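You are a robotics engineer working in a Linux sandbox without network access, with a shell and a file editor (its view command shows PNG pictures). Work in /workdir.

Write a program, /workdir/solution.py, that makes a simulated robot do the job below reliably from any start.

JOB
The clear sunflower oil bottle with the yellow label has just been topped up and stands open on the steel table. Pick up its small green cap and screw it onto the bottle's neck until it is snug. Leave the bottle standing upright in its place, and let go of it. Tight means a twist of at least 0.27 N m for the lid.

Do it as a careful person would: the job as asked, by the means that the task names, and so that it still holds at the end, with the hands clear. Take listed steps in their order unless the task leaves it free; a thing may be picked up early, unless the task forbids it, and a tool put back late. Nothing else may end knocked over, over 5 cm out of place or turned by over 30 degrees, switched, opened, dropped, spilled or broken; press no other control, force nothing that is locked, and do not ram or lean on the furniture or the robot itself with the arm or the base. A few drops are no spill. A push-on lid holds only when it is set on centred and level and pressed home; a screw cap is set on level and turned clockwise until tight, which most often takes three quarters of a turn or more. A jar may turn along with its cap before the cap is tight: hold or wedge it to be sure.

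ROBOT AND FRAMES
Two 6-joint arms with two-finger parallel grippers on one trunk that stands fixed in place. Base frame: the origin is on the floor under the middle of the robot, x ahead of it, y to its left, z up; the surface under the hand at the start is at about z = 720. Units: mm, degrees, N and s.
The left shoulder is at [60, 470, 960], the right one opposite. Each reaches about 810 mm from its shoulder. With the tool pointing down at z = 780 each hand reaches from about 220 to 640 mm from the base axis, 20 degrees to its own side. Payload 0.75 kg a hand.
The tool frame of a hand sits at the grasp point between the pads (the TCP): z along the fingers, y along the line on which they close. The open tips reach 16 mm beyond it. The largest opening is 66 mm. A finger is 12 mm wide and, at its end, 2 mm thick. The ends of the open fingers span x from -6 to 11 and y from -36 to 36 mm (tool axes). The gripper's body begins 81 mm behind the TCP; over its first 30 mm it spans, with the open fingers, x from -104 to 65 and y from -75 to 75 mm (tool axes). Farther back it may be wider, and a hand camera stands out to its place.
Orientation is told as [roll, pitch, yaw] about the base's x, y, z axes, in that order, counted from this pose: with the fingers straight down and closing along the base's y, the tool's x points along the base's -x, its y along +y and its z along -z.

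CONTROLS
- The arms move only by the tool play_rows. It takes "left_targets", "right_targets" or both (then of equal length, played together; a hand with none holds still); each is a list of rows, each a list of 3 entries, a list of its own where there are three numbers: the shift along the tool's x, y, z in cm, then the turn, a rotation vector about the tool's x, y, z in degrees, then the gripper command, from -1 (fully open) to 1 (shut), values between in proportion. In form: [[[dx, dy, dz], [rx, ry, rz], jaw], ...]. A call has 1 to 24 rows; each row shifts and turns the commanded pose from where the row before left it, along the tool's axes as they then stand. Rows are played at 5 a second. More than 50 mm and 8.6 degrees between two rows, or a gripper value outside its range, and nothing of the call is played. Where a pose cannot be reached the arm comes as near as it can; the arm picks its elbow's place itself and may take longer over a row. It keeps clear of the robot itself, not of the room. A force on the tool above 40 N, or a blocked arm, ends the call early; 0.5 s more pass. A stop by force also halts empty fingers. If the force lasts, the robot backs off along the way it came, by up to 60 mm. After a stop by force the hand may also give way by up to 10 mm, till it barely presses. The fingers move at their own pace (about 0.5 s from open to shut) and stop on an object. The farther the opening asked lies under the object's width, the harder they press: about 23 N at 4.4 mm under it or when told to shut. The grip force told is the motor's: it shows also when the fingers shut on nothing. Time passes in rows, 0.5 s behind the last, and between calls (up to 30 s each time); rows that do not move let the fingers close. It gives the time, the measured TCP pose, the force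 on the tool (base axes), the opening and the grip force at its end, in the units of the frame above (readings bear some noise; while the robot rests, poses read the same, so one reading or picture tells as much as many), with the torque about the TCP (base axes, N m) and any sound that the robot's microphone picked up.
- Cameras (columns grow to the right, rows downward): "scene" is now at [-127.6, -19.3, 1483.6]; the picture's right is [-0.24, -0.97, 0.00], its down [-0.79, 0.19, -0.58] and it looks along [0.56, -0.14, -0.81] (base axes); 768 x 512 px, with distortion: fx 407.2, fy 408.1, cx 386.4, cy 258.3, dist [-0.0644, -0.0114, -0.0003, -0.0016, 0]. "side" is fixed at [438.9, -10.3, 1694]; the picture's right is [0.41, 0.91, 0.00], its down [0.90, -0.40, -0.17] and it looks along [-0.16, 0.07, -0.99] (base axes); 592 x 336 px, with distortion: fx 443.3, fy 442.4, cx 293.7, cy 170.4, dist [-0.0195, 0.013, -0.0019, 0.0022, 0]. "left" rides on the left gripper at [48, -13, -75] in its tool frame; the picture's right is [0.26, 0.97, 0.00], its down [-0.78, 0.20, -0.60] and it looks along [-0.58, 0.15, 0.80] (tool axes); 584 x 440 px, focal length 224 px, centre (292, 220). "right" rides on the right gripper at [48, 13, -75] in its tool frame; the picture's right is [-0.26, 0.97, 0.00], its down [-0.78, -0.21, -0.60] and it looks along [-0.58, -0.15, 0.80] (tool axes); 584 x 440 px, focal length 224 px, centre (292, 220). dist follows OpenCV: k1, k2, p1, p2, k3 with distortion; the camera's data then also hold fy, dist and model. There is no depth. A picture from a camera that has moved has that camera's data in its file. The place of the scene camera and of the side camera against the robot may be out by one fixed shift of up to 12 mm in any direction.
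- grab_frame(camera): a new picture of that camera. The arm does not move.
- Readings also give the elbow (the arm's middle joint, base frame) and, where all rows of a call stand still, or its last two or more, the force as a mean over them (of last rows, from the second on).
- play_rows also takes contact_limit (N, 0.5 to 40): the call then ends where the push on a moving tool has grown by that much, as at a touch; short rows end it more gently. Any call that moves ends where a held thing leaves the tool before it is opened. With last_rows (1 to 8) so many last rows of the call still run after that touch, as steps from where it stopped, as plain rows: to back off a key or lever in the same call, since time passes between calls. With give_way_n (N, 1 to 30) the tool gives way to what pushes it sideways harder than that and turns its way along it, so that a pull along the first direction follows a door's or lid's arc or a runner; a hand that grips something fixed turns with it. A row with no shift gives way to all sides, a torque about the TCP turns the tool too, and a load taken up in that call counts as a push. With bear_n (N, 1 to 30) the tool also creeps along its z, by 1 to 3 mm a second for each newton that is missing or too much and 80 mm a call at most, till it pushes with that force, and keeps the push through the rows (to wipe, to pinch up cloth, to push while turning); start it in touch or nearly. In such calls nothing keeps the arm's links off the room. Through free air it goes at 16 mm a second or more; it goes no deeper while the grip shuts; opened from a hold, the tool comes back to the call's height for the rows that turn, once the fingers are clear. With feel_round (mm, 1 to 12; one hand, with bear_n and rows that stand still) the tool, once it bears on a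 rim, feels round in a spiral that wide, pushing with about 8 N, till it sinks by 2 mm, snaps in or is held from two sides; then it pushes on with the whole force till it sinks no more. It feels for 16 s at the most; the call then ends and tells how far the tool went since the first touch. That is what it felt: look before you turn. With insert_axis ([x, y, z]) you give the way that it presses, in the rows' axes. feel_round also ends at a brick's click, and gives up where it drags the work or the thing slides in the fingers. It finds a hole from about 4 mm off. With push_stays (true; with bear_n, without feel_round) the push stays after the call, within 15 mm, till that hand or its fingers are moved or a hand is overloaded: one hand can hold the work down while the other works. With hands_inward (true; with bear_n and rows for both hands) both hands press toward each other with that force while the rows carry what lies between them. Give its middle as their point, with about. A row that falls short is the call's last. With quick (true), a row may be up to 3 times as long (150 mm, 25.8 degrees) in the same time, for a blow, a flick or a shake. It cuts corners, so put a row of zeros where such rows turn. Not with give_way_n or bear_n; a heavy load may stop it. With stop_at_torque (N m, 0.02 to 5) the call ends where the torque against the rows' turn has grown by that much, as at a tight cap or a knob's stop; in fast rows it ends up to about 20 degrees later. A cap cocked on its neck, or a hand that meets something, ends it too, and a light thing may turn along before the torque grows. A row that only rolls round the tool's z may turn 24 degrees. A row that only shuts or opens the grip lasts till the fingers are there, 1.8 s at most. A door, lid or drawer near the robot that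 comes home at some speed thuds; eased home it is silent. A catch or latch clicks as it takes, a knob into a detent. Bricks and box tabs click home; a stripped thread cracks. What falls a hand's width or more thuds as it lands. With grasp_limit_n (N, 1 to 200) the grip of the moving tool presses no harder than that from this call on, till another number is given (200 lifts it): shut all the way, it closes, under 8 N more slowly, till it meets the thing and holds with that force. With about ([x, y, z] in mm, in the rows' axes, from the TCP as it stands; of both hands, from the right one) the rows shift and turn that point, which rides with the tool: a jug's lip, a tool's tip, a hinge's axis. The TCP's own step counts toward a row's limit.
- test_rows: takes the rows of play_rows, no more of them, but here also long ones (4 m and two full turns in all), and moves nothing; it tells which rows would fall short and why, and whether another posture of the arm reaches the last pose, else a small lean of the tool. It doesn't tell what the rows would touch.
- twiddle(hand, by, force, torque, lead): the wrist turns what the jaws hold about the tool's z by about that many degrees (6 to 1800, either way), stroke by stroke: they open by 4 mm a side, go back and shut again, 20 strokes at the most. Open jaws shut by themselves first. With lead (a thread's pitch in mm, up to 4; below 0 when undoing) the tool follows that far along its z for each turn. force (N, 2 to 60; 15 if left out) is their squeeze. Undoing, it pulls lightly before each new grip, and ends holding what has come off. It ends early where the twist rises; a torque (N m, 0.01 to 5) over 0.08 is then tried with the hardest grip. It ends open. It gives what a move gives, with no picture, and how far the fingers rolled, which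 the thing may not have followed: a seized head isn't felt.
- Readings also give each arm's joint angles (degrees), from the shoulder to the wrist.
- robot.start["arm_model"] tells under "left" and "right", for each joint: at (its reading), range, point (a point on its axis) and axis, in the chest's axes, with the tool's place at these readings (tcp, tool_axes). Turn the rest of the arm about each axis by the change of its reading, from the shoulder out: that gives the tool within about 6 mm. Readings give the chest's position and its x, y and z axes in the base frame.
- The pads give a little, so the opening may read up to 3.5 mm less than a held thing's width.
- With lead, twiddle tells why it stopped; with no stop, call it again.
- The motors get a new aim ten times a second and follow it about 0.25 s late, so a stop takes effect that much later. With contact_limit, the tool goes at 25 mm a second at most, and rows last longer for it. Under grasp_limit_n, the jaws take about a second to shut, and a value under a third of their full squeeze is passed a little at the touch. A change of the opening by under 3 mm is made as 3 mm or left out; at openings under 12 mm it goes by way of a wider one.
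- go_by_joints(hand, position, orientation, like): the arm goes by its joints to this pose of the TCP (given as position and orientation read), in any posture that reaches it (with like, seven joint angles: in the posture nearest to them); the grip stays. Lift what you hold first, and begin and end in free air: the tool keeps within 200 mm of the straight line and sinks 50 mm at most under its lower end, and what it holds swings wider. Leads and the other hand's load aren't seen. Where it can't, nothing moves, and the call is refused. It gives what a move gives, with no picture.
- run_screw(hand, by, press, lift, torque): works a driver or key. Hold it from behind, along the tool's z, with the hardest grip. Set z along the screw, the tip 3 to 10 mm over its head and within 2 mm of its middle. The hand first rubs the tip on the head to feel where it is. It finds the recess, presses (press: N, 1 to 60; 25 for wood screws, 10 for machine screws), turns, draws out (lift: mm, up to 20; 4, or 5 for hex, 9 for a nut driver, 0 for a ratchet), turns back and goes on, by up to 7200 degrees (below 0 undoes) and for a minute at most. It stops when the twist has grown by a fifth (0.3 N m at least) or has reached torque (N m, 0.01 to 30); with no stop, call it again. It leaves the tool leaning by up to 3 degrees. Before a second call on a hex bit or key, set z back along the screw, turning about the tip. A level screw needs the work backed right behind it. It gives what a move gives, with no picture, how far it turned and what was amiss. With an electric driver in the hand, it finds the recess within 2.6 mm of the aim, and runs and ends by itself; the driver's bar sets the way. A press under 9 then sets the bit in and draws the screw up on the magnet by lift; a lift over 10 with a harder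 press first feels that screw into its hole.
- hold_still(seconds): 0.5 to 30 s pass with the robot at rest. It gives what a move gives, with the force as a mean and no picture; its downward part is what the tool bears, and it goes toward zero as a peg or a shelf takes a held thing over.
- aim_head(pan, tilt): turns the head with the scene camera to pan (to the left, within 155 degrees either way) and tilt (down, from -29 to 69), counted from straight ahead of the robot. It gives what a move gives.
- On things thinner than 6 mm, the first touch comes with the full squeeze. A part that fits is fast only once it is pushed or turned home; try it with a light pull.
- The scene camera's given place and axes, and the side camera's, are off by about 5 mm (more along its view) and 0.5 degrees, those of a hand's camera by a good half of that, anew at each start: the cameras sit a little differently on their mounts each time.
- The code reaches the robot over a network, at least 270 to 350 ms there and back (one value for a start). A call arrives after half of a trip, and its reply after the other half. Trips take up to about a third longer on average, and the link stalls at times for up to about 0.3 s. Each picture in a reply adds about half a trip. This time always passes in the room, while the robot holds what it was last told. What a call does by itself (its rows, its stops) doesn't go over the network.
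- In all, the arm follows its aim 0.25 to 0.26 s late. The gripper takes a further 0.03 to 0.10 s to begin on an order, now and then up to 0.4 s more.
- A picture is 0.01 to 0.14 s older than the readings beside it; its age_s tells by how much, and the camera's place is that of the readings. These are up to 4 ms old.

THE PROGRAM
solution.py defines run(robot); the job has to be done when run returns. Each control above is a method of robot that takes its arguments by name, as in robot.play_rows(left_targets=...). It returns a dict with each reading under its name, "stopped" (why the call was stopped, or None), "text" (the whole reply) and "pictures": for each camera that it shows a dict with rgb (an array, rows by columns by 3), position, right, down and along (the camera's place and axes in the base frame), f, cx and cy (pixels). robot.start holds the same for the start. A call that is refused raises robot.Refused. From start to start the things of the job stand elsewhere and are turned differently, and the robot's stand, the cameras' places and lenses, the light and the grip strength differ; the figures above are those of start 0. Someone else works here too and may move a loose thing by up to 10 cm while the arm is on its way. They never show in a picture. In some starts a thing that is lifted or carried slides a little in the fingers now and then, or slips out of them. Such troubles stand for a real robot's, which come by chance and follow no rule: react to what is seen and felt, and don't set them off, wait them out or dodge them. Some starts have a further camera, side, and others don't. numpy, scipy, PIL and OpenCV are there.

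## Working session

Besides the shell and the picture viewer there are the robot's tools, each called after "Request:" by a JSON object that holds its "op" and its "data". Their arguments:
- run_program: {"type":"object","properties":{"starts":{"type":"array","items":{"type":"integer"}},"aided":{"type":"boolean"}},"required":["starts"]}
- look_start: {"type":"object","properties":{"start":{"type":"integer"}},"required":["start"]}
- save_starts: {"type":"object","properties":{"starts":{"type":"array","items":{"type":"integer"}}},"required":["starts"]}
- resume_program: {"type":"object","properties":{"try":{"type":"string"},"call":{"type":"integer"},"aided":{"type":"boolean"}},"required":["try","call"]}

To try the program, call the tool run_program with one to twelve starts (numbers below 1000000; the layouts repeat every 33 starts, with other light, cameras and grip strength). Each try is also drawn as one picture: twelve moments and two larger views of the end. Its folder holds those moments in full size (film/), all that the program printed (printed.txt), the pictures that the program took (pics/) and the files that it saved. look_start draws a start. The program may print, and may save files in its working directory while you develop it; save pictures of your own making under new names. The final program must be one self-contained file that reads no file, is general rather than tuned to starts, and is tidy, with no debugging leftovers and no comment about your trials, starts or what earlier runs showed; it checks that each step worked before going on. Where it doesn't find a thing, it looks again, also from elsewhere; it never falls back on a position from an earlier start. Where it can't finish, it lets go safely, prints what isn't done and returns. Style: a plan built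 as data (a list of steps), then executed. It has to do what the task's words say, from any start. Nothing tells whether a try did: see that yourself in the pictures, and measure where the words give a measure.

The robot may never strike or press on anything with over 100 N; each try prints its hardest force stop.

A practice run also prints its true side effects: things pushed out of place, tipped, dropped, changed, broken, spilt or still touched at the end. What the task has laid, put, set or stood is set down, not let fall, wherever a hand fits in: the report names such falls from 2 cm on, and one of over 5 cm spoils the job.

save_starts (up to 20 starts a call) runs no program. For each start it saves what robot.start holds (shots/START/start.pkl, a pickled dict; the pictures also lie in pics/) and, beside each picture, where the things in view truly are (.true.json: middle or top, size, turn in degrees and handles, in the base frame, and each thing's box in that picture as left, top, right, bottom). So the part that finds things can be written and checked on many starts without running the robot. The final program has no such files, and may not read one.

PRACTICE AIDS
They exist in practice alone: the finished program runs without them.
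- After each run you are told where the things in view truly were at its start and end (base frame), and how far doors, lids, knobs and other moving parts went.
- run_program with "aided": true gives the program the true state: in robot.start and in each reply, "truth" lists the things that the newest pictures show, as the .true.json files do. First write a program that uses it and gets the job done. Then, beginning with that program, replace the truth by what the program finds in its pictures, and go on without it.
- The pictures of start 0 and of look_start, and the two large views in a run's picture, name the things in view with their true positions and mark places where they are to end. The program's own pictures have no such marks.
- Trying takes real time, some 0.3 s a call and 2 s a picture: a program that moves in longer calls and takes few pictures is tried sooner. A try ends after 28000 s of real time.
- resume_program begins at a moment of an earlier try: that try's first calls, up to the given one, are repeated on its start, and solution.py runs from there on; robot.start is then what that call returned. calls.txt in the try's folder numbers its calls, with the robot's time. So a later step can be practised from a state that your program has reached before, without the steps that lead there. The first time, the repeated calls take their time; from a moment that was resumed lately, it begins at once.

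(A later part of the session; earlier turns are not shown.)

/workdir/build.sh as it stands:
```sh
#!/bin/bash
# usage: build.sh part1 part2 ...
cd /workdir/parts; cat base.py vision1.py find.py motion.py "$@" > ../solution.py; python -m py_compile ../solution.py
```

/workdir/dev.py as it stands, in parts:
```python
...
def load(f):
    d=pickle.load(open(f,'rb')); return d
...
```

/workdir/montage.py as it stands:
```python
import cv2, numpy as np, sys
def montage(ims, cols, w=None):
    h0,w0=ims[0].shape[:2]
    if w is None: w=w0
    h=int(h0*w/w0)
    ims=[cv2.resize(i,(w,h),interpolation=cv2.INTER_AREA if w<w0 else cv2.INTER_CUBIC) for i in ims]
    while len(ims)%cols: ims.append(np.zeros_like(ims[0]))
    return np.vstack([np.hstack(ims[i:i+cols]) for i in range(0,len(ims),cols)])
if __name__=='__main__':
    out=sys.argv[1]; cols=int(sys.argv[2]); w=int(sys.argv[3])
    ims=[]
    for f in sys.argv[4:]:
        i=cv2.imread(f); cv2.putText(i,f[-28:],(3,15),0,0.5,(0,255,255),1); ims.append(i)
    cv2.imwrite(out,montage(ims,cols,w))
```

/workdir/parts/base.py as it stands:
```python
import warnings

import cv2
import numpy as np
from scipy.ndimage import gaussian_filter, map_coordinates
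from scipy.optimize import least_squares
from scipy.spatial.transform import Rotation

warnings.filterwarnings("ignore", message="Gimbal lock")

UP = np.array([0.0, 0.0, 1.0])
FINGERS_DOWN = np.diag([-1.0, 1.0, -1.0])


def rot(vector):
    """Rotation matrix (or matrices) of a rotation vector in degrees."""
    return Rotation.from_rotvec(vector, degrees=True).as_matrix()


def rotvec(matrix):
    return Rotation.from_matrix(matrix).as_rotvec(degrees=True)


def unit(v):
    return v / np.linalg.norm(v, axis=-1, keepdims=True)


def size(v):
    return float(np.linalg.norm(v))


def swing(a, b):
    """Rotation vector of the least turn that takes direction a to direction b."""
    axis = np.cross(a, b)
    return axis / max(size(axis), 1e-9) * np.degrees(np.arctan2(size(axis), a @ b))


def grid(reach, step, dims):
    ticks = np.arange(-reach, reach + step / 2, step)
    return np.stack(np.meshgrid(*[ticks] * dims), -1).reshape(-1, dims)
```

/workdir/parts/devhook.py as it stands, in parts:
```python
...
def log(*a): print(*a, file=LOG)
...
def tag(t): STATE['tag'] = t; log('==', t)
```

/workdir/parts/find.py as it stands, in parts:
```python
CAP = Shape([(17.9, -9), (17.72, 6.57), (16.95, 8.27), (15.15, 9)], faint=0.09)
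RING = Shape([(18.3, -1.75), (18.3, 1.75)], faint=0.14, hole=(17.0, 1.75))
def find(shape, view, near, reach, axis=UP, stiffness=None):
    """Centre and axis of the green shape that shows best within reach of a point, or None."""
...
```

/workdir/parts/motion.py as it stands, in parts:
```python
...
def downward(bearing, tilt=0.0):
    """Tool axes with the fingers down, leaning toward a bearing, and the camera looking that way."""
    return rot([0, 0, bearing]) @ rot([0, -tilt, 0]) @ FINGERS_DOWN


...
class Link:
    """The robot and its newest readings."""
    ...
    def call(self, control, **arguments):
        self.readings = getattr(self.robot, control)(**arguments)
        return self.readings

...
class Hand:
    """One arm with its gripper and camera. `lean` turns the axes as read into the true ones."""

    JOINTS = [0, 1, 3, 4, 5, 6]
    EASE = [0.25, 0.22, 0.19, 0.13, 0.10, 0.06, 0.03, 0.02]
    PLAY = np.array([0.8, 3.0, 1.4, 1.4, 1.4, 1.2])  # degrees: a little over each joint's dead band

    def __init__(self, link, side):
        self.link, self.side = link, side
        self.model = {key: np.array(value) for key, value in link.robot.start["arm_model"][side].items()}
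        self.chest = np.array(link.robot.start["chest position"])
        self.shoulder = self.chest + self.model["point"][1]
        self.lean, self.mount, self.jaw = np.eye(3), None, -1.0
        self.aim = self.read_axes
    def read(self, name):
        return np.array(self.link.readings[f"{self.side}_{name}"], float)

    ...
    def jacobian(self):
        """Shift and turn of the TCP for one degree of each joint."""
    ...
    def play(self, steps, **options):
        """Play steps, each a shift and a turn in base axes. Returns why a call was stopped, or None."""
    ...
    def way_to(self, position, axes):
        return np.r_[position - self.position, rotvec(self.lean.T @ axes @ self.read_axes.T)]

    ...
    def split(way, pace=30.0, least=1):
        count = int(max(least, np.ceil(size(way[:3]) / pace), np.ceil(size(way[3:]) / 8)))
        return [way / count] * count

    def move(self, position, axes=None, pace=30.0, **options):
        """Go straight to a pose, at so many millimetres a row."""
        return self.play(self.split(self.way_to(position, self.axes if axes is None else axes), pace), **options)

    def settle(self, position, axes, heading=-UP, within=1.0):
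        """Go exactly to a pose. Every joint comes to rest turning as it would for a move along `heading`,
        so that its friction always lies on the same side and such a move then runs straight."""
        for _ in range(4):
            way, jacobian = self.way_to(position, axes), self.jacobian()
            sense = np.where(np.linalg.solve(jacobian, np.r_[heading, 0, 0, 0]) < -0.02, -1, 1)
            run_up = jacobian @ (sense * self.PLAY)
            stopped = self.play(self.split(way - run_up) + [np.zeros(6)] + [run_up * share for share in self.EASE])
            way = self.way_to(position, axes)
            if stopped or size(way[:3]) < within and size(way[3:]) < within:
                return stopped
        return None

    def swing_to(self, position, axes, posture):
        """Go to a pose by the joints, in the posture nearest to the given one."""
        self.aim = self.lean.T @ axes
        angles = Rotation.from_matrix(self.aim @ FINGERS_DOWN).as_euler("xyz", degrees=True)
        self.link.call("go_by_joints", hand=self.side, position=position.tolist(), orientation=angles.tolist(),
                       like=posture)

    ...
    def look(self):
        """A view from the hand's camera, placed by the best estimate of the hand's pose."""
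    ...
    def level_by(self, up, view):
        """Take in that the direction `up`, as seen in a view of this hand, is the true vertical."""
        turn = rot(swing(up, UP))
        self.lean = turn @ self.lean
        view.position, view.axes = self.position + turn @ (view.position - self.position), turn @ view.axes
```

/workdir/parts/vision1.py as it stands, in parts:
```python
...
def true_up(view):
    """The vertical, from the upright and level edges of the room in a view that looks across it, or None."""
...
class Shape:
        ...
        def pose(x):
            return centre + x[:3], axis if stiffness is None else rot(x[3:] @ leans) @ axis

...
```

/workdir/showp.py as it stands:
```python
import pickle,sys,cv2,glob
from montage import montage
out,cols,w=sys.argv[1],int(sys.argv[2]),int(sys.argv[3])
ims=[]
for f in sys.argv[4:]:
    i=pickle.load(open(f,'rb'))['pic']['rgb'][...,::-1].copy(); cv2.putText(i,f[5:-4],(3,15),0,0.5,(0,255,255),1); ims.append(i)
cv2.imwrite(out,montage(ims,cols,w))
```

```bash
cd /workdir; cat > lg.sh <<'E'
#!/bin/bash
# compact log: lg.sh run [from-pattern] [to-pattern]
f=$1/log.txt
if [ -n "$2" ]; then sed -n "/$2/,/${3:-ZZZZ}/p" $f; else cat $f; fi | sed -E 's/ q\[[^]]*\]//; s/  +/ /g; s/\[ /[/g' | cut -c1-${W:-170}
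E
chmod +x lg.sh; ./lg.sh runs/009_start5 | awk '/== carry/{c=1} /== regrip/{c=0} c || !/ pr /'; python showp.py viz/a.png 4 480 $(ls runs/009_start5/s*.pkl | sed -n '6,9p;14,21p')
```

```text
 #3 t8.0 go_by_joints hand=right r p[265.3 -179.3 1083.5] F[6.4 13.2 -2.5] T[-0.15 0.17 0.4 ] gap 66.0/0.0 
== neck
 #5 s01_right_neck.pkl [('lid', [410.0, 80.0, 729.0], -90.0, 0), ('sun', [342.0, -138.0, 856.0], 104.0, 0)]
lean [2.8 -2. 0. ] ring [346.2 -125.3 964.8] [-35.2 -9. 99.5]
 #8 s02_right_neck.pkl [('lid', [410.0, 80.0, 729.0], -90.0, 0), ('sun', [342.0, -138.0, 856.0], 104.0, 0)]
lean [2.9 -2.2 0. ] ring [349.9 -126.5 962.9] [1.3 2.1 53.8]
== cap
 #12 s03_left_cap.pkl [('lid', [410.0, 80.0, 729.0], -90.0, 0), ('sun', [341.0, -137.0, 857.0], 104.0, 1)]
lean [-1.8 3. 0. ] cap [409.9 89.5 730.7] [2.8 6.4 116.4]
 #17 s04_left_cap.pkl [('lid', [410.0, 80.0, 729.0], -90.0, 0), ('sun', [341.0, -137.0, 857.0], 104.0, 1)]
lean [-4.2 0.9 -0.1] cap [412.9 84.4 729.9] [-1.6 -1.9 62.1]
 #22 s05_left_cap.pkl [('lid', [410.0, 80.0, 729.0], -90.0, 0), ('sun', [341.0, -137.0, 857.0], 104.0, 0)]
lean [-4.3 0.2 -0.1] cap [413.8 84.6 729.6] [-0.3 -0.7 21.5]
 #28 s06_left_cap.pkl [('lid', [410.0, 80.0, 729.0], -90.0, 0), ('sun', [341.0, -137.0, 857.0], 104.0, 0)]
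before [-3.1 0.1 8.5]
== held
 #31 s07_left_held.pkl [('lid', [404.0, 84.0, 788.0], -91.0, 1), ('sun', [341.0, -137.0, 857.0], 104.0, 0)]
held (array([2.7, -1.7, 3.5]), array([0.4, -0.2, -0.9]))
== carry
 #33 t77.3 pr right=4 r p[343. -131.2 959.3] F[0.3 0.6 -17.8] T[0.48 -0.28 -0.07] gap 30.8/33.2 
 #34 t78.9 pr right=4 r p[343.3 -132.1 974.5] F[2.4 2.9 -17.5] T[-0.24 0.41 0.2 ] gap 30.8/33.1 
 #35 t80.1 pr right=2 r p[342.6 -131. 982.5] F[2. 5.1 -16.9] T[-0.24 0.41 0.14] gap 30.8/33.0 
 #36 s08_right_carry.pkl [('lid', [331.0, 236.0, 1080.0], -92.0, 1), ('sun', [345.0, -136.0, 881.0], 103.0, 3)]
 #37 t82.2 pr right=4 r p[338. -99.2 996. ] F[-5.6 -12.6 -1. ] T[0.19 -0.18 -0.34] gap 30.8/33.4 
 #38 t84.0 pr right=5 r p[328.2 -61.7 980.6] F[-5.2 -13.1 -1.2] T[0.18 -0.16 -0.31] gap 30.8/33.0 
 #39 t85.7 pr right=4 r p[324. -23.7 979.2] F[-5. -13.6 -1. ] T[0.25 -0.19 -0.29] gap 30.8/33.2 
 #40 t87.3 pr right=4 r p[316.7 10.6 979.7] F[-3.8 -15. -2. ] T[0.25 -0.19 -0.26] gap 30.8/33.4 
 #41 t88.9 pr right=4 r p[310.5 44.5 977.3] F[-5.4 -14.7 -1.2] T[0.18 -0.15 -0.32] gap 30.8/33.0 
 #42 s09_right_carry.pkl [('lid', [331.0, 236.0, 1081.0], -92.0, 1), ('sun', [312.0, 44.0, 874.0], 118.0, 2)]
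 #43 t91.4 pr right=6 r p[310.3 46.2 963.1] F[-1.5 -6.9 0.7] T[-0.32 0.45 0.09] gap 30.8/33.3 
 #44 t93.6 pr right=20 contact_limit=8 r p[309.9 47.7 959.7] F[0.5 0.3 -2.7] T[0.37 -0.35 -0.08] gap 30.8/32.7 stopped in row 7 (right hand): the force on the tool change
 TEXT stopped in row 7 (right hand): the force on the tool changed by as much as was asked; the commanded pose now lies on the row's line, as far along as the tool got
 #45 s10_right_carry.pkl [('lid', [331.0, 236.0, 1082.0], -92.0, 1), ('sun', [310.0, 47.0, 858.0], 118.0, 2)]
 #46 t95.7 pr right=3 gl=200 r p[310.1 47.9 958.5] F[-1.4 -5.1 -1.8] T[0.22 -0.27 -0.08] gap 65.8/0.0 
== regrip
 #47 s11_right_regrip.pkl [('lid', [331.0, 236.0, 1082.0], -92.0, 1), ('sun', [311.0, 53.0, 856.0], 119.0, 0)]
lean [3.4 -1.2 -0. ] ring [315.5 62.7 962.7] [3.9 -6.8 14.3]
 #51 s12_right_regrip.pkl [('lid', [331.0, 236.0, 1082.0], -92.0, 1), ('sun', [311.0, 53.0, 856.0], 119.0, 0)]
lean [3.4 -1.2 -0. ] ring [315.6 62.3 963.3] [11.2 0. 6.5]
 #56 s13_right_regrip.pkl [('lid', [332.0, 236.0, 1082.0], -92.0, 1), ('sun', [311.0, 53.0, 857.0], 119.0, 0)]
== hover
 #61 s14_left_hover.pkl [('lid', [310.0, 57.0, 1033.0], -102.0, 2), ('sun', [311.0, 53.0, 857.0], 119.0, 0)]
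UP -55 [0.7 2. -0. ]
 #62 s15_right_hover.pkl [('lid', [310.0, 57.0, 1033.0], -102.0, 2), ('sun', [311.0, 53.0, 857.0], 119.0, 0)]
 #68 s16_left_hover.pkl [('lid', [311.0, 60.0, 1034.0], -47.0, 2), ('sun', [311.0, 53.0, 857.0], 119.0, 0)]
UP 0 [0.5 1.9 -0. ]
 #69 s17_right_hover.pkl [('lid', [311.0, 60.0, 1034.0], -47.0, 2), ('sun', [311.0, 53.0, 857.0], 119.0, 0)]
 #74 s18_left_hover.pkl [('lid', [309.0, 61.0, 1034.0], 13.0, 2), ('sun', [311.0, 53.0, 857.0], 119.0, 0)]
UP 60 [0.7 1.3 -0. ]
 #75 s19_right_hover.pkl [('lid', [309.0, 61.0, 1034.0], 13.0, 2), ('sun', [311.0, 53.0, 857.0], 119.0, 0)]
 #81 s20_left_hover.pkl [('lid', [308.0, 56.0, 1032.0], -157.0, 2), ('sun', [311.0, 53.0, 857.0], 119.0, 0)]
UP -110 [0.4 0.9 -0. ]
 #82 s21_right_hover.pkl [('lid', [308.0, 56.0, 1032.0], -157.0, 2), ('sun', [311.0, 53.0, 857.0], 119.0, 0)]
```

View /workdir/viz/a.png

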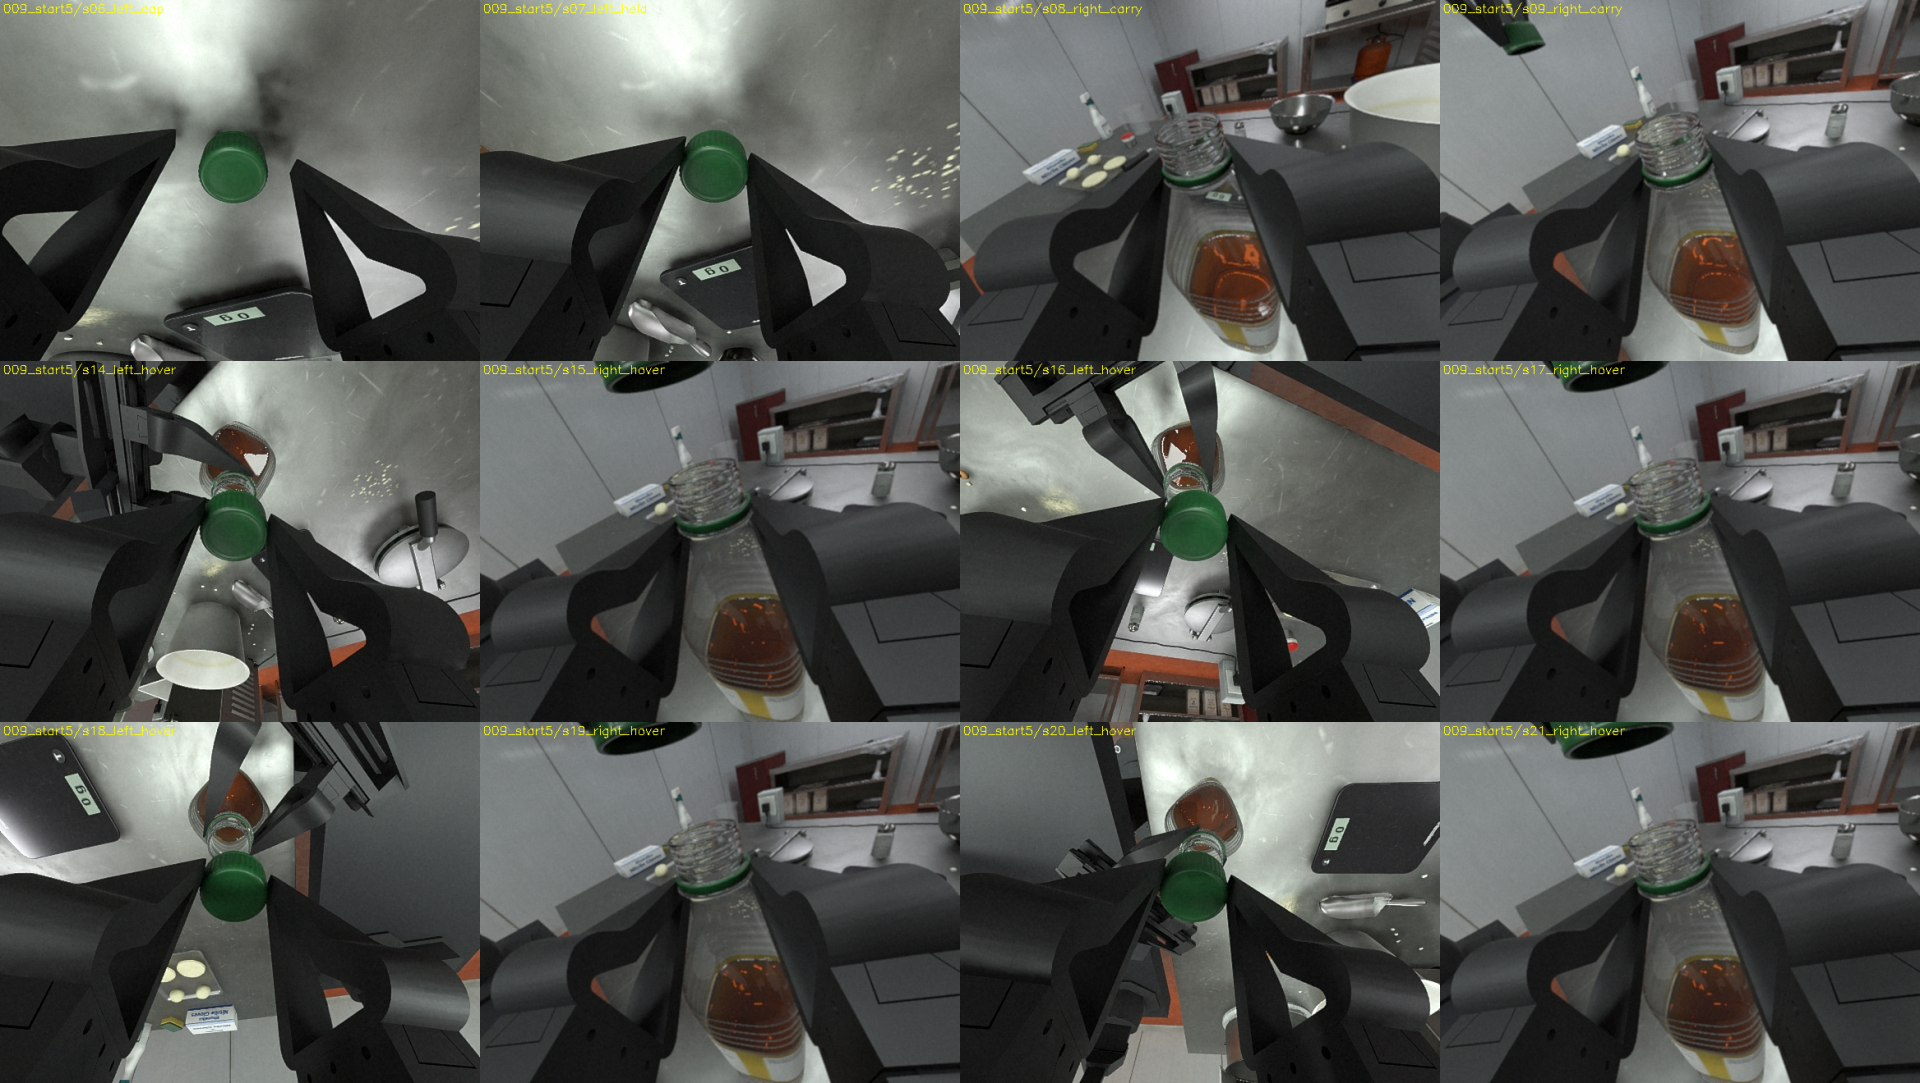

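```bash
cd /workdir; cat > parts/devresume.py <<'E'


class Resumed:
    def __init__(self, robot, start):
        self._r = robot; self.start = dict(robot.start)
        self.start['arm_model'] = pickle.load(open('/workdir/shots/%d/start.pkl' % start, 'rb'))['arm_model']
    def __getattr__(self, k): return getattr(self._r, k)
def resume(robot, start, run):
    robot = Resumed(robot, start)
    first = robot.hold_still(seconds=0.5)
    for k, v in first.items(): robot.start.setdefault(k, v)
    link = Link(robot); L, R = Hand(link, 'left'), Hand(link, 'right')
    S = pickle.load(open('/workdir/runs/%s/state.pkl' % run, 'rb'))
    L.lean, L.mount, L.jaw, L.aim = S['L']; R.lean, R.mount, R.jaw, R.aim = S['R']
    return link, L, R, S
def sight(R, ring, capguess, axis=UP):
    v = R.look(); r = find(RING, v, ring, 15); c = find(CAP, v, capguess, 25, axis)
    log('SEE ring', r and r[0], 'cap', c and c[0], 'd', c and (c[0] - ring), 'in tool', c and (c[0] - ring) @ R.axes)
    return r and r[0], c and c[0]
E
cat > parts/exp6.py <<'E'


def run(robot):
    link, L, R, S = resume(robot, 5, '009_start5'); ring = S['ring']
    Z = np.zeros(6)
    D = downward(-45)
    L.move(ring + UP * 80, D); L.settle(ring + UP * 80, D)
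    v = L.look(); L.level_by(true_up(v), v)
    L.settle(ring + UP * 62, D)
    tag('align')
    r, c = sight(R, ring, ring + UP * 45)
    for i in range(2):
        ring = r if r is not None else ring
        L.settle(L.position + ring + UP * 40 - c, D)
        r, c = sight(R, ring, ring + UP * 40); L.look()
    tag('down')
    for i in range(5):
        L.play([np.r_[0, 0, -1.5, 0, 0, 0]] * 3)
        sight(R, ring, ring + UP * 30)
    tag('bear')
    L.play([Z] * 10, bear_n=5)
    sight(R, ring, ring + UP * 25); L.look()
    pickle.dump(dict(L=(L.lean, L.mount, L.jaw, L.aim), R=(R.lean, R.mount, R.jaw, R.aim), ring=ring), open('state.pkl', 'wb'))
E
./build.sh devhook.py devresume.py exp6.py
```

```text
(no output)
```

Request:
{"op": "resume_program", "data": {"try": "009_start5", "call": 82, "aided": true}}

```text
start 5: the program crashed; ended at 217 s after 18 calls; force stops 0; side effects: oil was pushed out of place; oil is still touched; oil/cap does not stay where it was left; picture: runs/010_start5/film.png
truly, at the start (base frame, mm): lid middle [410.0, 80.0, 729.0], turned -90.0 degrees; sunflower oil bottle middle [342.0, -138.0, 856.0], turned 104.0 degrees
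truly, at the end (base frame, mm): lid middle [307.0, 55.0, 1030.0], turned -92.0 degrees; sunflower oil bottle middle [311.0, 53.0, 857.0], turned 119.0 degrees; kitchen scale tare button middle [564.0, -55.0, 739.0], slid to -0.0 (shut 0.0, open 2.0); kitchen scale middle [650.0, 0.0, 729.0], turned -90.0 degrees
truly, parts that move: kitchen scale tare button slides from 0 (shut) to 2 (open) mm: -0 at the start, -0 to -0 on the way, -0 at the end; right table drawer slides from 0 (shut) to 380 (open) mm: 0 at the start, 0 to 0 on the way, 0 at the end; middle table drawer slides from 0 (shut) to 380 (open) mm: 0 at the start, 0 to 0 on the way, 0 at the end; press plate turns from 0 (shut) to 112 (open) degrees: -0 at the start, -0 to -0 on the way, -0 at the end
Traceback (most recent call last):
  File "solution.py", line 490, in run
    L.settle(L.position + ring + UP * 40 - c, D)
             ~~~~~~~~~~~~~~~~~~~~~~~~~~~~^~~
TypeError: unsupported operand type(s) for -: 'float' and 'NoneType'
```

```bash
cd /workdir; ./lg.sh runs/010_start5 | tail -12; python showp.py viz/a.png 2 584 runs/010_start5/s*.pkl
```

```text
 #9 t199.8 pr left=11 l p[316.7 60.6 1011.7] F[6.3 -9.4 3.3] T[0.2 -0.02 -0.02] gap 35.2/10.1 
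 #10 t202.8 pr left=11 l p[315.7 63.9 1032.1] F[0.9 -1.1 2. ] T[0.22 0.05 -0.01] gap 35.2/10.0 
== align
 #11 s02_right_align.pkl [('lid', [311.0, 58.0, 1023.0], -92.0, 3), ('sun', [311.0, 53.0, 857.0], 119.0, 0)]
SEE ring [315.2 62.2 963.5] cap [314.8 66.2 1012. ] d [-0.8 3.9 48.7] in tool [48.6 -3.2 2.9]
 #12 t206.2 pr left=10 l p[316.5 58.3 1011.5] F[11.4 -17.6 5. ] T[0.27 0.06 -0.02] gap 35.2/9.9 
 #13 t209.3 pr left=11 l p[315.8 62.4 1039.8] F[-3. 6.7 1.1] T[0.19 0.03 -0.03] gap 35.2/9.6 
 #14 t212.3 pr left=11 l p[319.2 59. 1010.3] F[13.9 -20.3 9.2] T[0.46 0.17 -0.01] gap 35.2/9.5 
 #15 t215.3 pr left=11 l p[312.5 60.9 1038. ] F[2.6 -2.5 7.3] T[0.38 0.16 -0.01] gap 35.2/10.1 
 #16 s03_right_align.pkl [('lid', [308.0, 55.0, 1030.0], -92.0, 4), ('sun', [311.0, 53.0, 857.0], 119.0, 0)]
SEE ring [315.1 61.9 963.6] cap None d None in tool None
 #17 s04_left_align.pkl [('lid', [308.0, 55.0, 1030.0], -92.0, 4), ('sun', [311.0, 53.0, 857.0], 119.0, 0)]
```

View /workdir/viz/a.png

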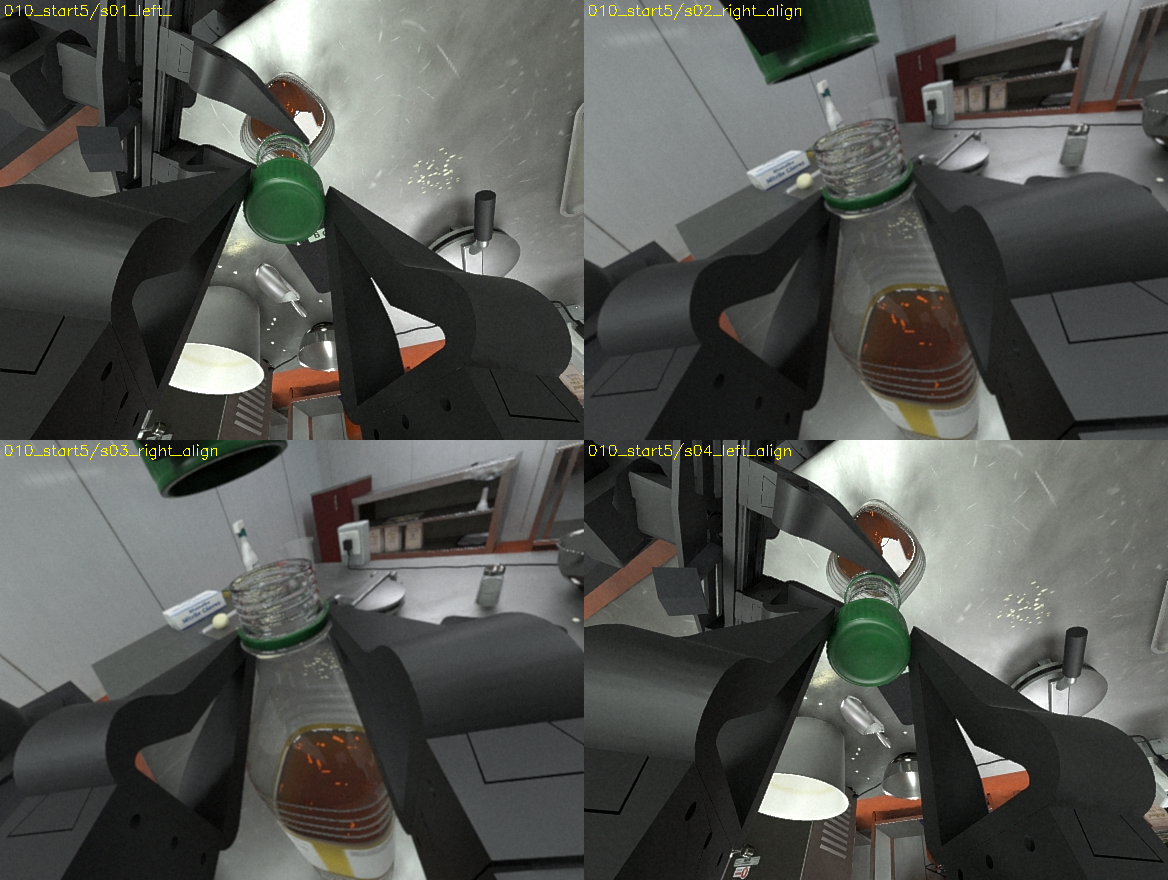

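```bash
cd /workdir; python - <<'E'
s=open('parts/motion.py').read()
a=s.index("    def settle("); b=s.index("    def swing_to(")
s=s[:a]+'''    def settle(self, position, axes, within=1.0):
        """Go exactly to a pose. Each joint takes a short run-up that lifts the hand and lowers it again,
        so that the joint's friction always ends on the same side."""
        for _ in range(5):
            run_up = self.jacobian() @ self.RUN_UP
            steps = self.split(self.way_to(position, axes) - run_up)
            stopped = self.play(steps + [np.zeros(6)] + [run_up * share for share in self.EASE])
            way = self.way_to(position, axes)
            if stopped or size(way[:3] * [1, 1, 0.7]) < within and size(way[3:]) < 0.7 * within:
                return stopped
        return None

'''+s[b:]
s=s.replace("PLAY = np.array([0.8, 3.0, 1.4, 1.4, 1.4, 1.2])","RUN_UP = np.array([0.8, 3.0, 1.4, 1.4, -1.4, 1.2])")
open('parts/motion.py','w').write(s)
E
./build.sh devhook.py devresume.py exp6.py
```

```text
(no output)
```

Request:
{"op": "resume_program", "data": {"try": "009_start5", "call": 82, "aided": true}}

```text
start 5: the program ran to its end; ended at 236 s after 34 calls; force stops 0; side effects: oil was pushed out of place; oil is still touched; picture: runs/011_start5/film.png
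truly, at the start (base frame, mm): lid middle [410.0, 80.0, 729.0], turned -90.0 degrees; sunflower oil bottle middle [342.0, -138.0, 856.0], turned 104.0 degrees
truly, at the end (base frame, mm): lid middle [311.0, 53.0, 990.0], turned -92.0 degrees; sunflower oil bottle middle [311.0, 53.0, 857.0], turned 119.0 degrees; kitchen scale tare button middle [564.0, -55.0, 739.0], slid to -0.0 (shut 0.0, open 2.0); kitchen scale middle [650.0, 0.0, 729.0], turned -90.0 degrees; right table drawer middle [375.0, -145.0, 592.0], slid to 0.0 (shut 0.0, open 380.0)
truly, parts that move: kitchen scale tare button slides from 0 (shut) to 2 (open) mm: -0 at the start, -0 to -0 on the way, -0 at the end; right table drawer slides from 0 (shut) to 380 (open) mm: 0 at the start, 0 to 0 on the way, 0 at the end
```

```bash
cd /workdir; W=210 ./lg.sh runs/011_start5 | sed -E "s/, \('sun.*//"; python showp.py viz/a.png 3 584 $(ls runs/011_start5/s*right*.pkl | tail -6)
```

```text
 #1 t178.7 pr left=9 l p[313.9 63.4 1050.7] F[-5. 8.7 -10. ] T[-0.4 -0.14 -0.09] gap 35.2/9.3 
 #2 t181.5 pr left=10 l p[314.4 64.3 1056.3] F[-3.5 7.6 -0.6] T[0.03 -0.01 -0.02] gap 35.2/9.5 
 #3 t184.3 pr left=10 l p[315. 63. 1042.5] F[-9.2 15. -5.5] T[-0.15 -0.22 -0.02] gap 35.2/9.7 
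 #4 t187.3 pr left=11 l p[316.8 61.7 1045.6] F[2.5 -3.9 6.4] T[0.36 0.17 0.02] gap 35.2/9.6 
 #5 t190.3 pr left=11 l p[314.9 62.4 1045.2] F[1.2 -1.7 6.5] T[0.39 0.08 0.01] gap 35.2/9.4 
 #6 t193.3 pr left=11 l p[314.7 61.7 1039.3] F[-6. 11.1 -3.5] T[-0.28 -0.28 -0.04] gap 35.2/9.6 
 #7 s01_left_.pkl [('lid', [310.0, 56.0, 1029.0], -92.0, 3)
 #8 t197.0 pr left=10 l p[316.5 62.3 1028.5] F[1.2 -0.1 6.3] T[0.44 0.11 0.01] gap 35.2/9.6 
 #9 t200.1 pr left=11 l p[315.5 61.4 1025.3] F[1. -0.2 5.3] T[0.41 0.07 0.04] gap 35.2/9.7 
== align
 #10 s02_right_align.pkl [('lid', [311.0, 56.0, 1015.0], -92.0, 0)
SEE ring [315.3 62. 963.4] cap [314.9 64.4 1003.5] d [-0.6 2.1 40.2] in tool [40.2 -1.9 1.5]
 #11 t203.7 pr left=11 l p[316.9 59.8 1023.7] F[0.6 -0.2 5.6] T[0.41 0.09 0.01] gap 35.2/9.7 
 #12 t206.7 pr left=11 l p[315.1 59.7 1024.6] F[0.4 -1. 5.9] T[0.36 0.19 0.03] gap 35.2/10.1 
 #13 t209.7 pr left=11 l p[317.1 59.7 1024.6] F[-6.9 13. -3. ] T[-0.01 -0.14 -0.04] gap 35.2/9.6 
 #14 t212.7 pr left=11 l p[314.2 57.9 1024.7] F[-6.1 8.5 -0.5] T[-0.14 -0.16 -0.02] gap 35.2/9.4 
 #15 t215.7 pr left=11 l p[316.5 59.7 1026.9] F[2.5 -2.4 5.2] T[0.39 0.11 0.03] gap 35.2/9.7 
 #16 s03_right_align.pkl [('lid', [312.0, 54.0, 1017.0], -92.0, 0)
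SEE ring [315.3 62.2 963.4] cap [315.9 62.9 1004. ] d [0.6 0.9 40.6] in tool [40.6 -0.1 1.6]
 #17 s04_left_align.pkl [('lid', [312.0, 54.0, 1017.0], -92.0, 0)
 #18 t219.9 pr left=11 l p[316.3 59.3 1026.7] F[-3.5 6.2 0.5] T[-0.11 -0.03 -0.04] gap 35.2/9.1 
 #19 s05_right_align.pkl [('lid', [312.0, 54.0, 1016.0], -92.0, 0)
SEE ring [315.2 62. 963.4] cap None d None in tool None
 #20 s06_left_align.pkl [('lid', [311.0, 54.0, 1015.0], -92.0, 1)
== down
 #21 t222.4 pr left=3 l p[315.7 59.4 1020.8] F[3.8 -4.1 6.1] T[0.4 0.14 0.03] gap 35.2/9.7 
 #22 s07_right_down.pkl [('lid', [311.0, 54.0, 1011.0], -92.0, 1)
SEE ring [315.6 63. 962.9] cap [315.4 62.7 1000. ] d [0.1 0.5 36.6] in tool [36.6 -0.2 0.9]
 #23 t224.4 pr left=3 l p[316.1 58.7 1016.5] F[3. -4.2 6.2] T[0.39 0.14 0.03] gap 35.2/9.3 
 #24 s08_right_down.pkl [('lid', [311.0, 53.0, 1006.0], -92.0, 1)
SEE ring [315.1 61.9 963.5] cap [315.3 61.6 995.4] d [0. -0.6 32. ] in tool [32. 0.5 0.1]
 #25 t226.6 pr left=3 l p[315.5 59. 1011.5] F[4.1 -6.4 6.5] T[0.43 0.1 0.02] gap 35.2/10.0 
 #26 s09_right_down.pkl [('lid', [311.0, 53.0, 1001.0], -92.0, 1)
SEE ring [315. 61.6 963.7] cap [314.8 61.5 990.6] d [-0.5 -0.7 27.2] in tool [27.2 0.2 -0.4]
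 #27 t228.7 pr left=3 l p[315.8 58.4 1008.5] F[1.2 -2. 5.5] T[0.39 0.13 0.02] gap 35.2/9.7 
 #28 s10_right_down.pkl [('lid', [311.0, 53.0, 998.0], -92.0, 1)
SEE ring [315.5 62.7 963.1] cap [314.9 60.9 987.8] d [-0.4 -1.3 24.4] in tool [24.4 0.7 -0.8]
 #29 t230.8 pr left=3 l p[315.2 58.1 1003. ] F[3.9 -4.2 5.6] T[0.4 0.09 0.01] gap 35.2/9.5 
 #30 s11_right_down.pkl [('lid', [311.0, 52.0, 993.0], -92.0, 1)
SEE ring [315.5 62.7 963.1] cap [314.6 60.6 982.4] d [-0.7 -1.6 19. ] in tool [19. 0.7 -1.4]
== bear
 #31 t234.3 pr left=10 bear_n=5 l p[315.8 58.4 1000.3] F[5.9 -11.1 17.9] T[0.26 0.19 -0.03] gap 35.2/10.1 
 #32 s12_right_bear.pkl [('lid', [311.0, 53.0, 991.0], -92.0, 0)
SEE ring [315.6 62.4 963.2] cap [314.9 61.1 980. ] d [-0.3 -1.1 16.6] in tool [16.6 0.6 -0.8]
 #33 s13_left_bear.pkl [('lid', [311.0, 53.0, 991.0], -92.0, 0)
```

View /workdir/viz/a.png

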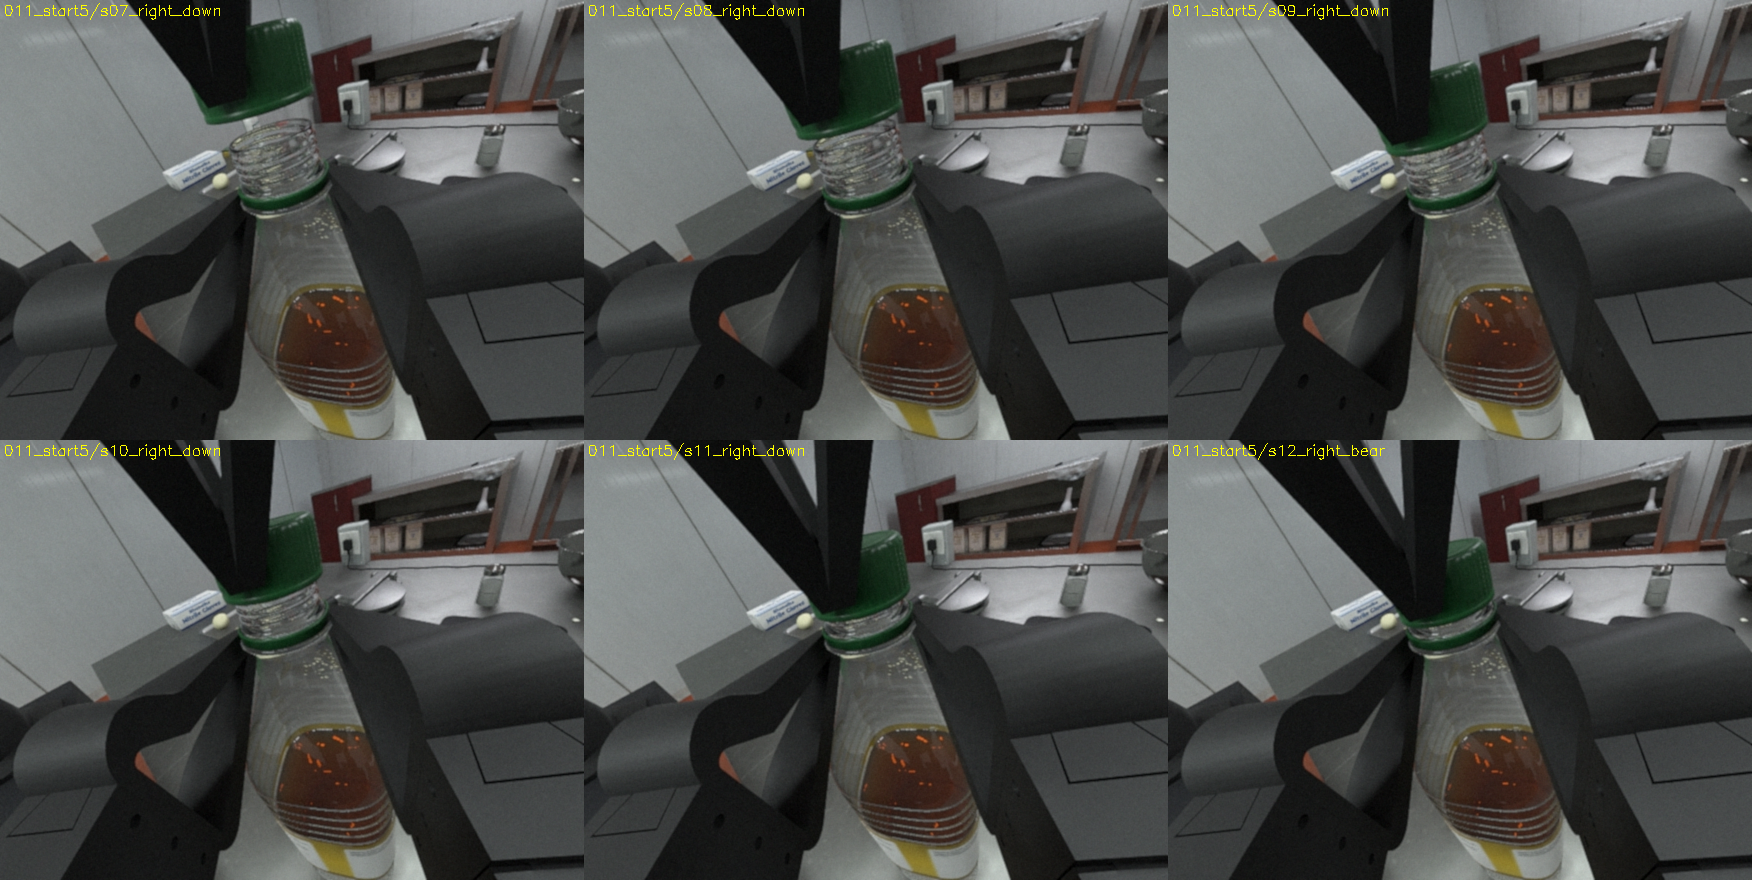

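```bash
cd /workdir; cat > parts/exp7.py <<'E'


def run(robot):
    link, L, R, S = resume(robot, 5, '011_start5'); ring = S['ring']
    L.aim = L.read_axes
    Z = np.zeros(6)
    for i in range(4):
        st = L.play([np.r_[0, 0, 0, L.aim[:, 2] * 10]] * 4, bear_n=3, stop_at_torque=0.3)
        sight(R, ring, ring + UP * 16)
    tag('twiddle')
    for i in range(3):
        link.call('twiddle', hand='left', by=360, force=15, torque=0.35, lead=3)
        sight(R, ring, ring + UP * 16); L.look()
E
./build.sh devhook.py devresume.py exp7.py
```

```text
(no output)
```

Request:
{"op": "resume_program", "data": {"try": "011_start5", "call": 116, "aided": true}}

```text
start 5: the program ran to its end; ended at 335 s after 18 calls; force stops 0; side effects: oil was pushed out of place; oil is still touched; picture: runs/012_start5/film.png
truly, at the start (base frame, mm): lid middle [410.0, 80.0, 729.0], turned -90.0 degrees; sunflower oil bottle middle [342.0, -138.0, 856.0], turned 104.0 degrees
truly, at the end (base frame, mm): lid middle [310.0, 53.0, 989.0], turned 104.0 degrees; sunflower oil bottle middle [310.0, 53.0, 857.0], turned 119.0 degrees; kitchen scale tare button middle [564.0, -55.0, 739.0], slid to -0.0 (shut 0.0, open 2.0); kitchen scale middle [650.0, 0.0, 729.0], turned -90.0 degrees; right table drawer middle [375.0, -145.0, 592.0], slid to 0.0 (shut 0.0, open 380.0)
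truly, parts that move: kitchen scale tare button slides from 0 (shut) to 2 (open) mm: -0 at the start, -0 to -0 on the way, -0 at the end; right table drawer slides from 0 (shut) to 380 (open) mm: 0 at the start, 0 to 0 on the way, 0 at the end
```

```bash
cd /workdir; cat runs/012_start5/log.txt | sed -E 's/  +/ /g' | cut -c1-420; python showp.py viz/a.png 3 584 $(ls runs/012_start5/s*.pkl | tail -7 | head -6)
```

```text
 #1 t238.5 pr left=4 bear_n=3 stop_at_torque=0.3 l p[ 317.4 60. 1000. ] F[-3.3 7.5 4.6] T[-0.05 0.04 0.04] gap 35.2/9.4 q[ 59.7 27.5 0. 62.4 -4.4 92.3 -24.6] 
 #2 s01_right_.pkl [('lid', [311.0, 53.0, 990.0], -131.0, 0), ('sun', [311.0, 53.0, 857.0], 119.0, 0)]
SEE ring [315.5 62.7 963.2] cap None d None in tool None
 #3 t240.8 pr left=4 bear_n=3 stop_at_torque=0.3 l p[318.6 59.9 999.5] F[-5. 12.6 -1.8] T[-0.45 -0.37 0. ] gap 35.2/9.7 q[ 59.6 27.4 0. 62.7 -4.4 91.7 -64.8] 
 #4 s02_right_.pkl [('lid', [310.0, 53.0, 990.0], -171.0, 0), ('sun', [310.0, 53.0, 857.0], 119.0, 0)]
SEE ring None cap None d None in tool None
 #5 t243.1 pr left=4 bear_n=3 stop_at_torque=0.3 l p[320. 58.6 998.6] F[ 11.5 -15.8 21.2] T[0.17 0.41 0.07] gap 35.2/10.2 q[ 59.5 27.3 0. 63. -4.4 90.8 -104.5] 
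 #6 s03_right_.pkl [('lid', [310.0, 53.0, 989.0], 149.0, 0), ('sun', [310.0, 53.0, 857.0], 119.0, 0)]
SEE ring None cap None d None in tool None
 #7 t245.3 pr left=4 bear_n=3 stop_at_torque=0.3 l p[317.8 58.2 998.3] F[ 5.8 -8.4 13.9] T[0.05 0.31 0.08] gap 35.2/9.9 q[ 59.6 27.4 0. 62.9 -4.1 91.2 -144.5] 
 #8 s04_right_.pkl [('lid', [308.0, 55.0, 989.0], 109.0, 1), ('sun', [309.0, 54.0, 857.0], 119.0, 1)]
SEE ring None cap None d None in tool None
== twiddle
 #9 t275.0 twiddle hand=left by=360 force=15 torque=0.35 lead=3 l p[ 316.8 58.1 1002.6] F[ 5.8 -7.8 5.2] T[ 0.33 0.22 -0.03] gap 35.7/12.1 q[ 59.8 28.3 0. 60.6 -4.1 93.8 -175.3] the arm has no room for the strokes 
 TEXT fingers rolled: 3.0 | strokes: 3 | stopped: the arm has no room for the strokes
 #10 s05_right_twiddle.pkl [('lid', [311.0, 53.0, 989.0], 107.0, 0), ('sun', [311.0, 53.0, 856.0], 119.0, 0)]
SEE ring None cap None d None in tool None
 #11 s06_left_twiddle.pkl [('lid', [311.0, 53.0, 989.0], 107.0, 0), ('sun', [311.0, 53.0, 857.0], 119.0, 0)]
 #12 t305.0 twiddle hand=left by=360 force=15 torque=0.35 lead=3 l p[ 315.2 58.5 1003.1] F[-5.1 8.6 -0.4] T[-0.4 -0.19 0.05] gap 35.9/12.2 q[ 60. 28.1 0. 61. -4.4 93.7 -157.7] the arm has no room for the strokes 
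 TEXT fingers rolled: 3.0 | strokes: 3 | stopped: the arm has no room for the strokes
 #13 s07_right_twiddle.pkl [('lid', [310.0, 53.0, 989.0], 105.0, 0), ('sun', [310.0, 53.0, 857.0], 119.0, 0)]
SEE ring None cap None d None in tool None
 #14 s08_left_twiddle.pkl [('lid', [310.0, 53.0, 989.0], 105.0, 0), ('sun', [310.0, 53.0, 857.0], 119.0, 0)]
 #15 t333.6 twiddle hand=left by=360 force=15 torque=0.35 lead=3 l p[ 315.4 58.8 1000.2] F[-2.5 7.6 0.3] T[-0.3 -0.33 -0.06] gap 35.5/12.5 q[ 60.2 28. 0. 61.6 -5.1 93.2 -175.4] the arm has no room for the strokes 
 TEXT fingers rolled: 3.0 | strokes: 3 | stopped: the arm has no room for the strokes
 #16 s09_right_twiddle.pkl [('lid', [310.0, 53.0, 989.0], 104.0, 0), ('sun', [310.0, 53.0, 857.0], 119.0, 0)]
SEE ring None cap [312.2 58.8 973.2] d [-3. -3.4 9.8] in tool [ 9.8 0.4 -4.5]
 #17 s10_left_twiddle.pkl [('lid', [310.0, 53.0, 989.0], 104.0, 0), ('sun', [310.0, 53.0, 857.0], 119.0, 0)]
```

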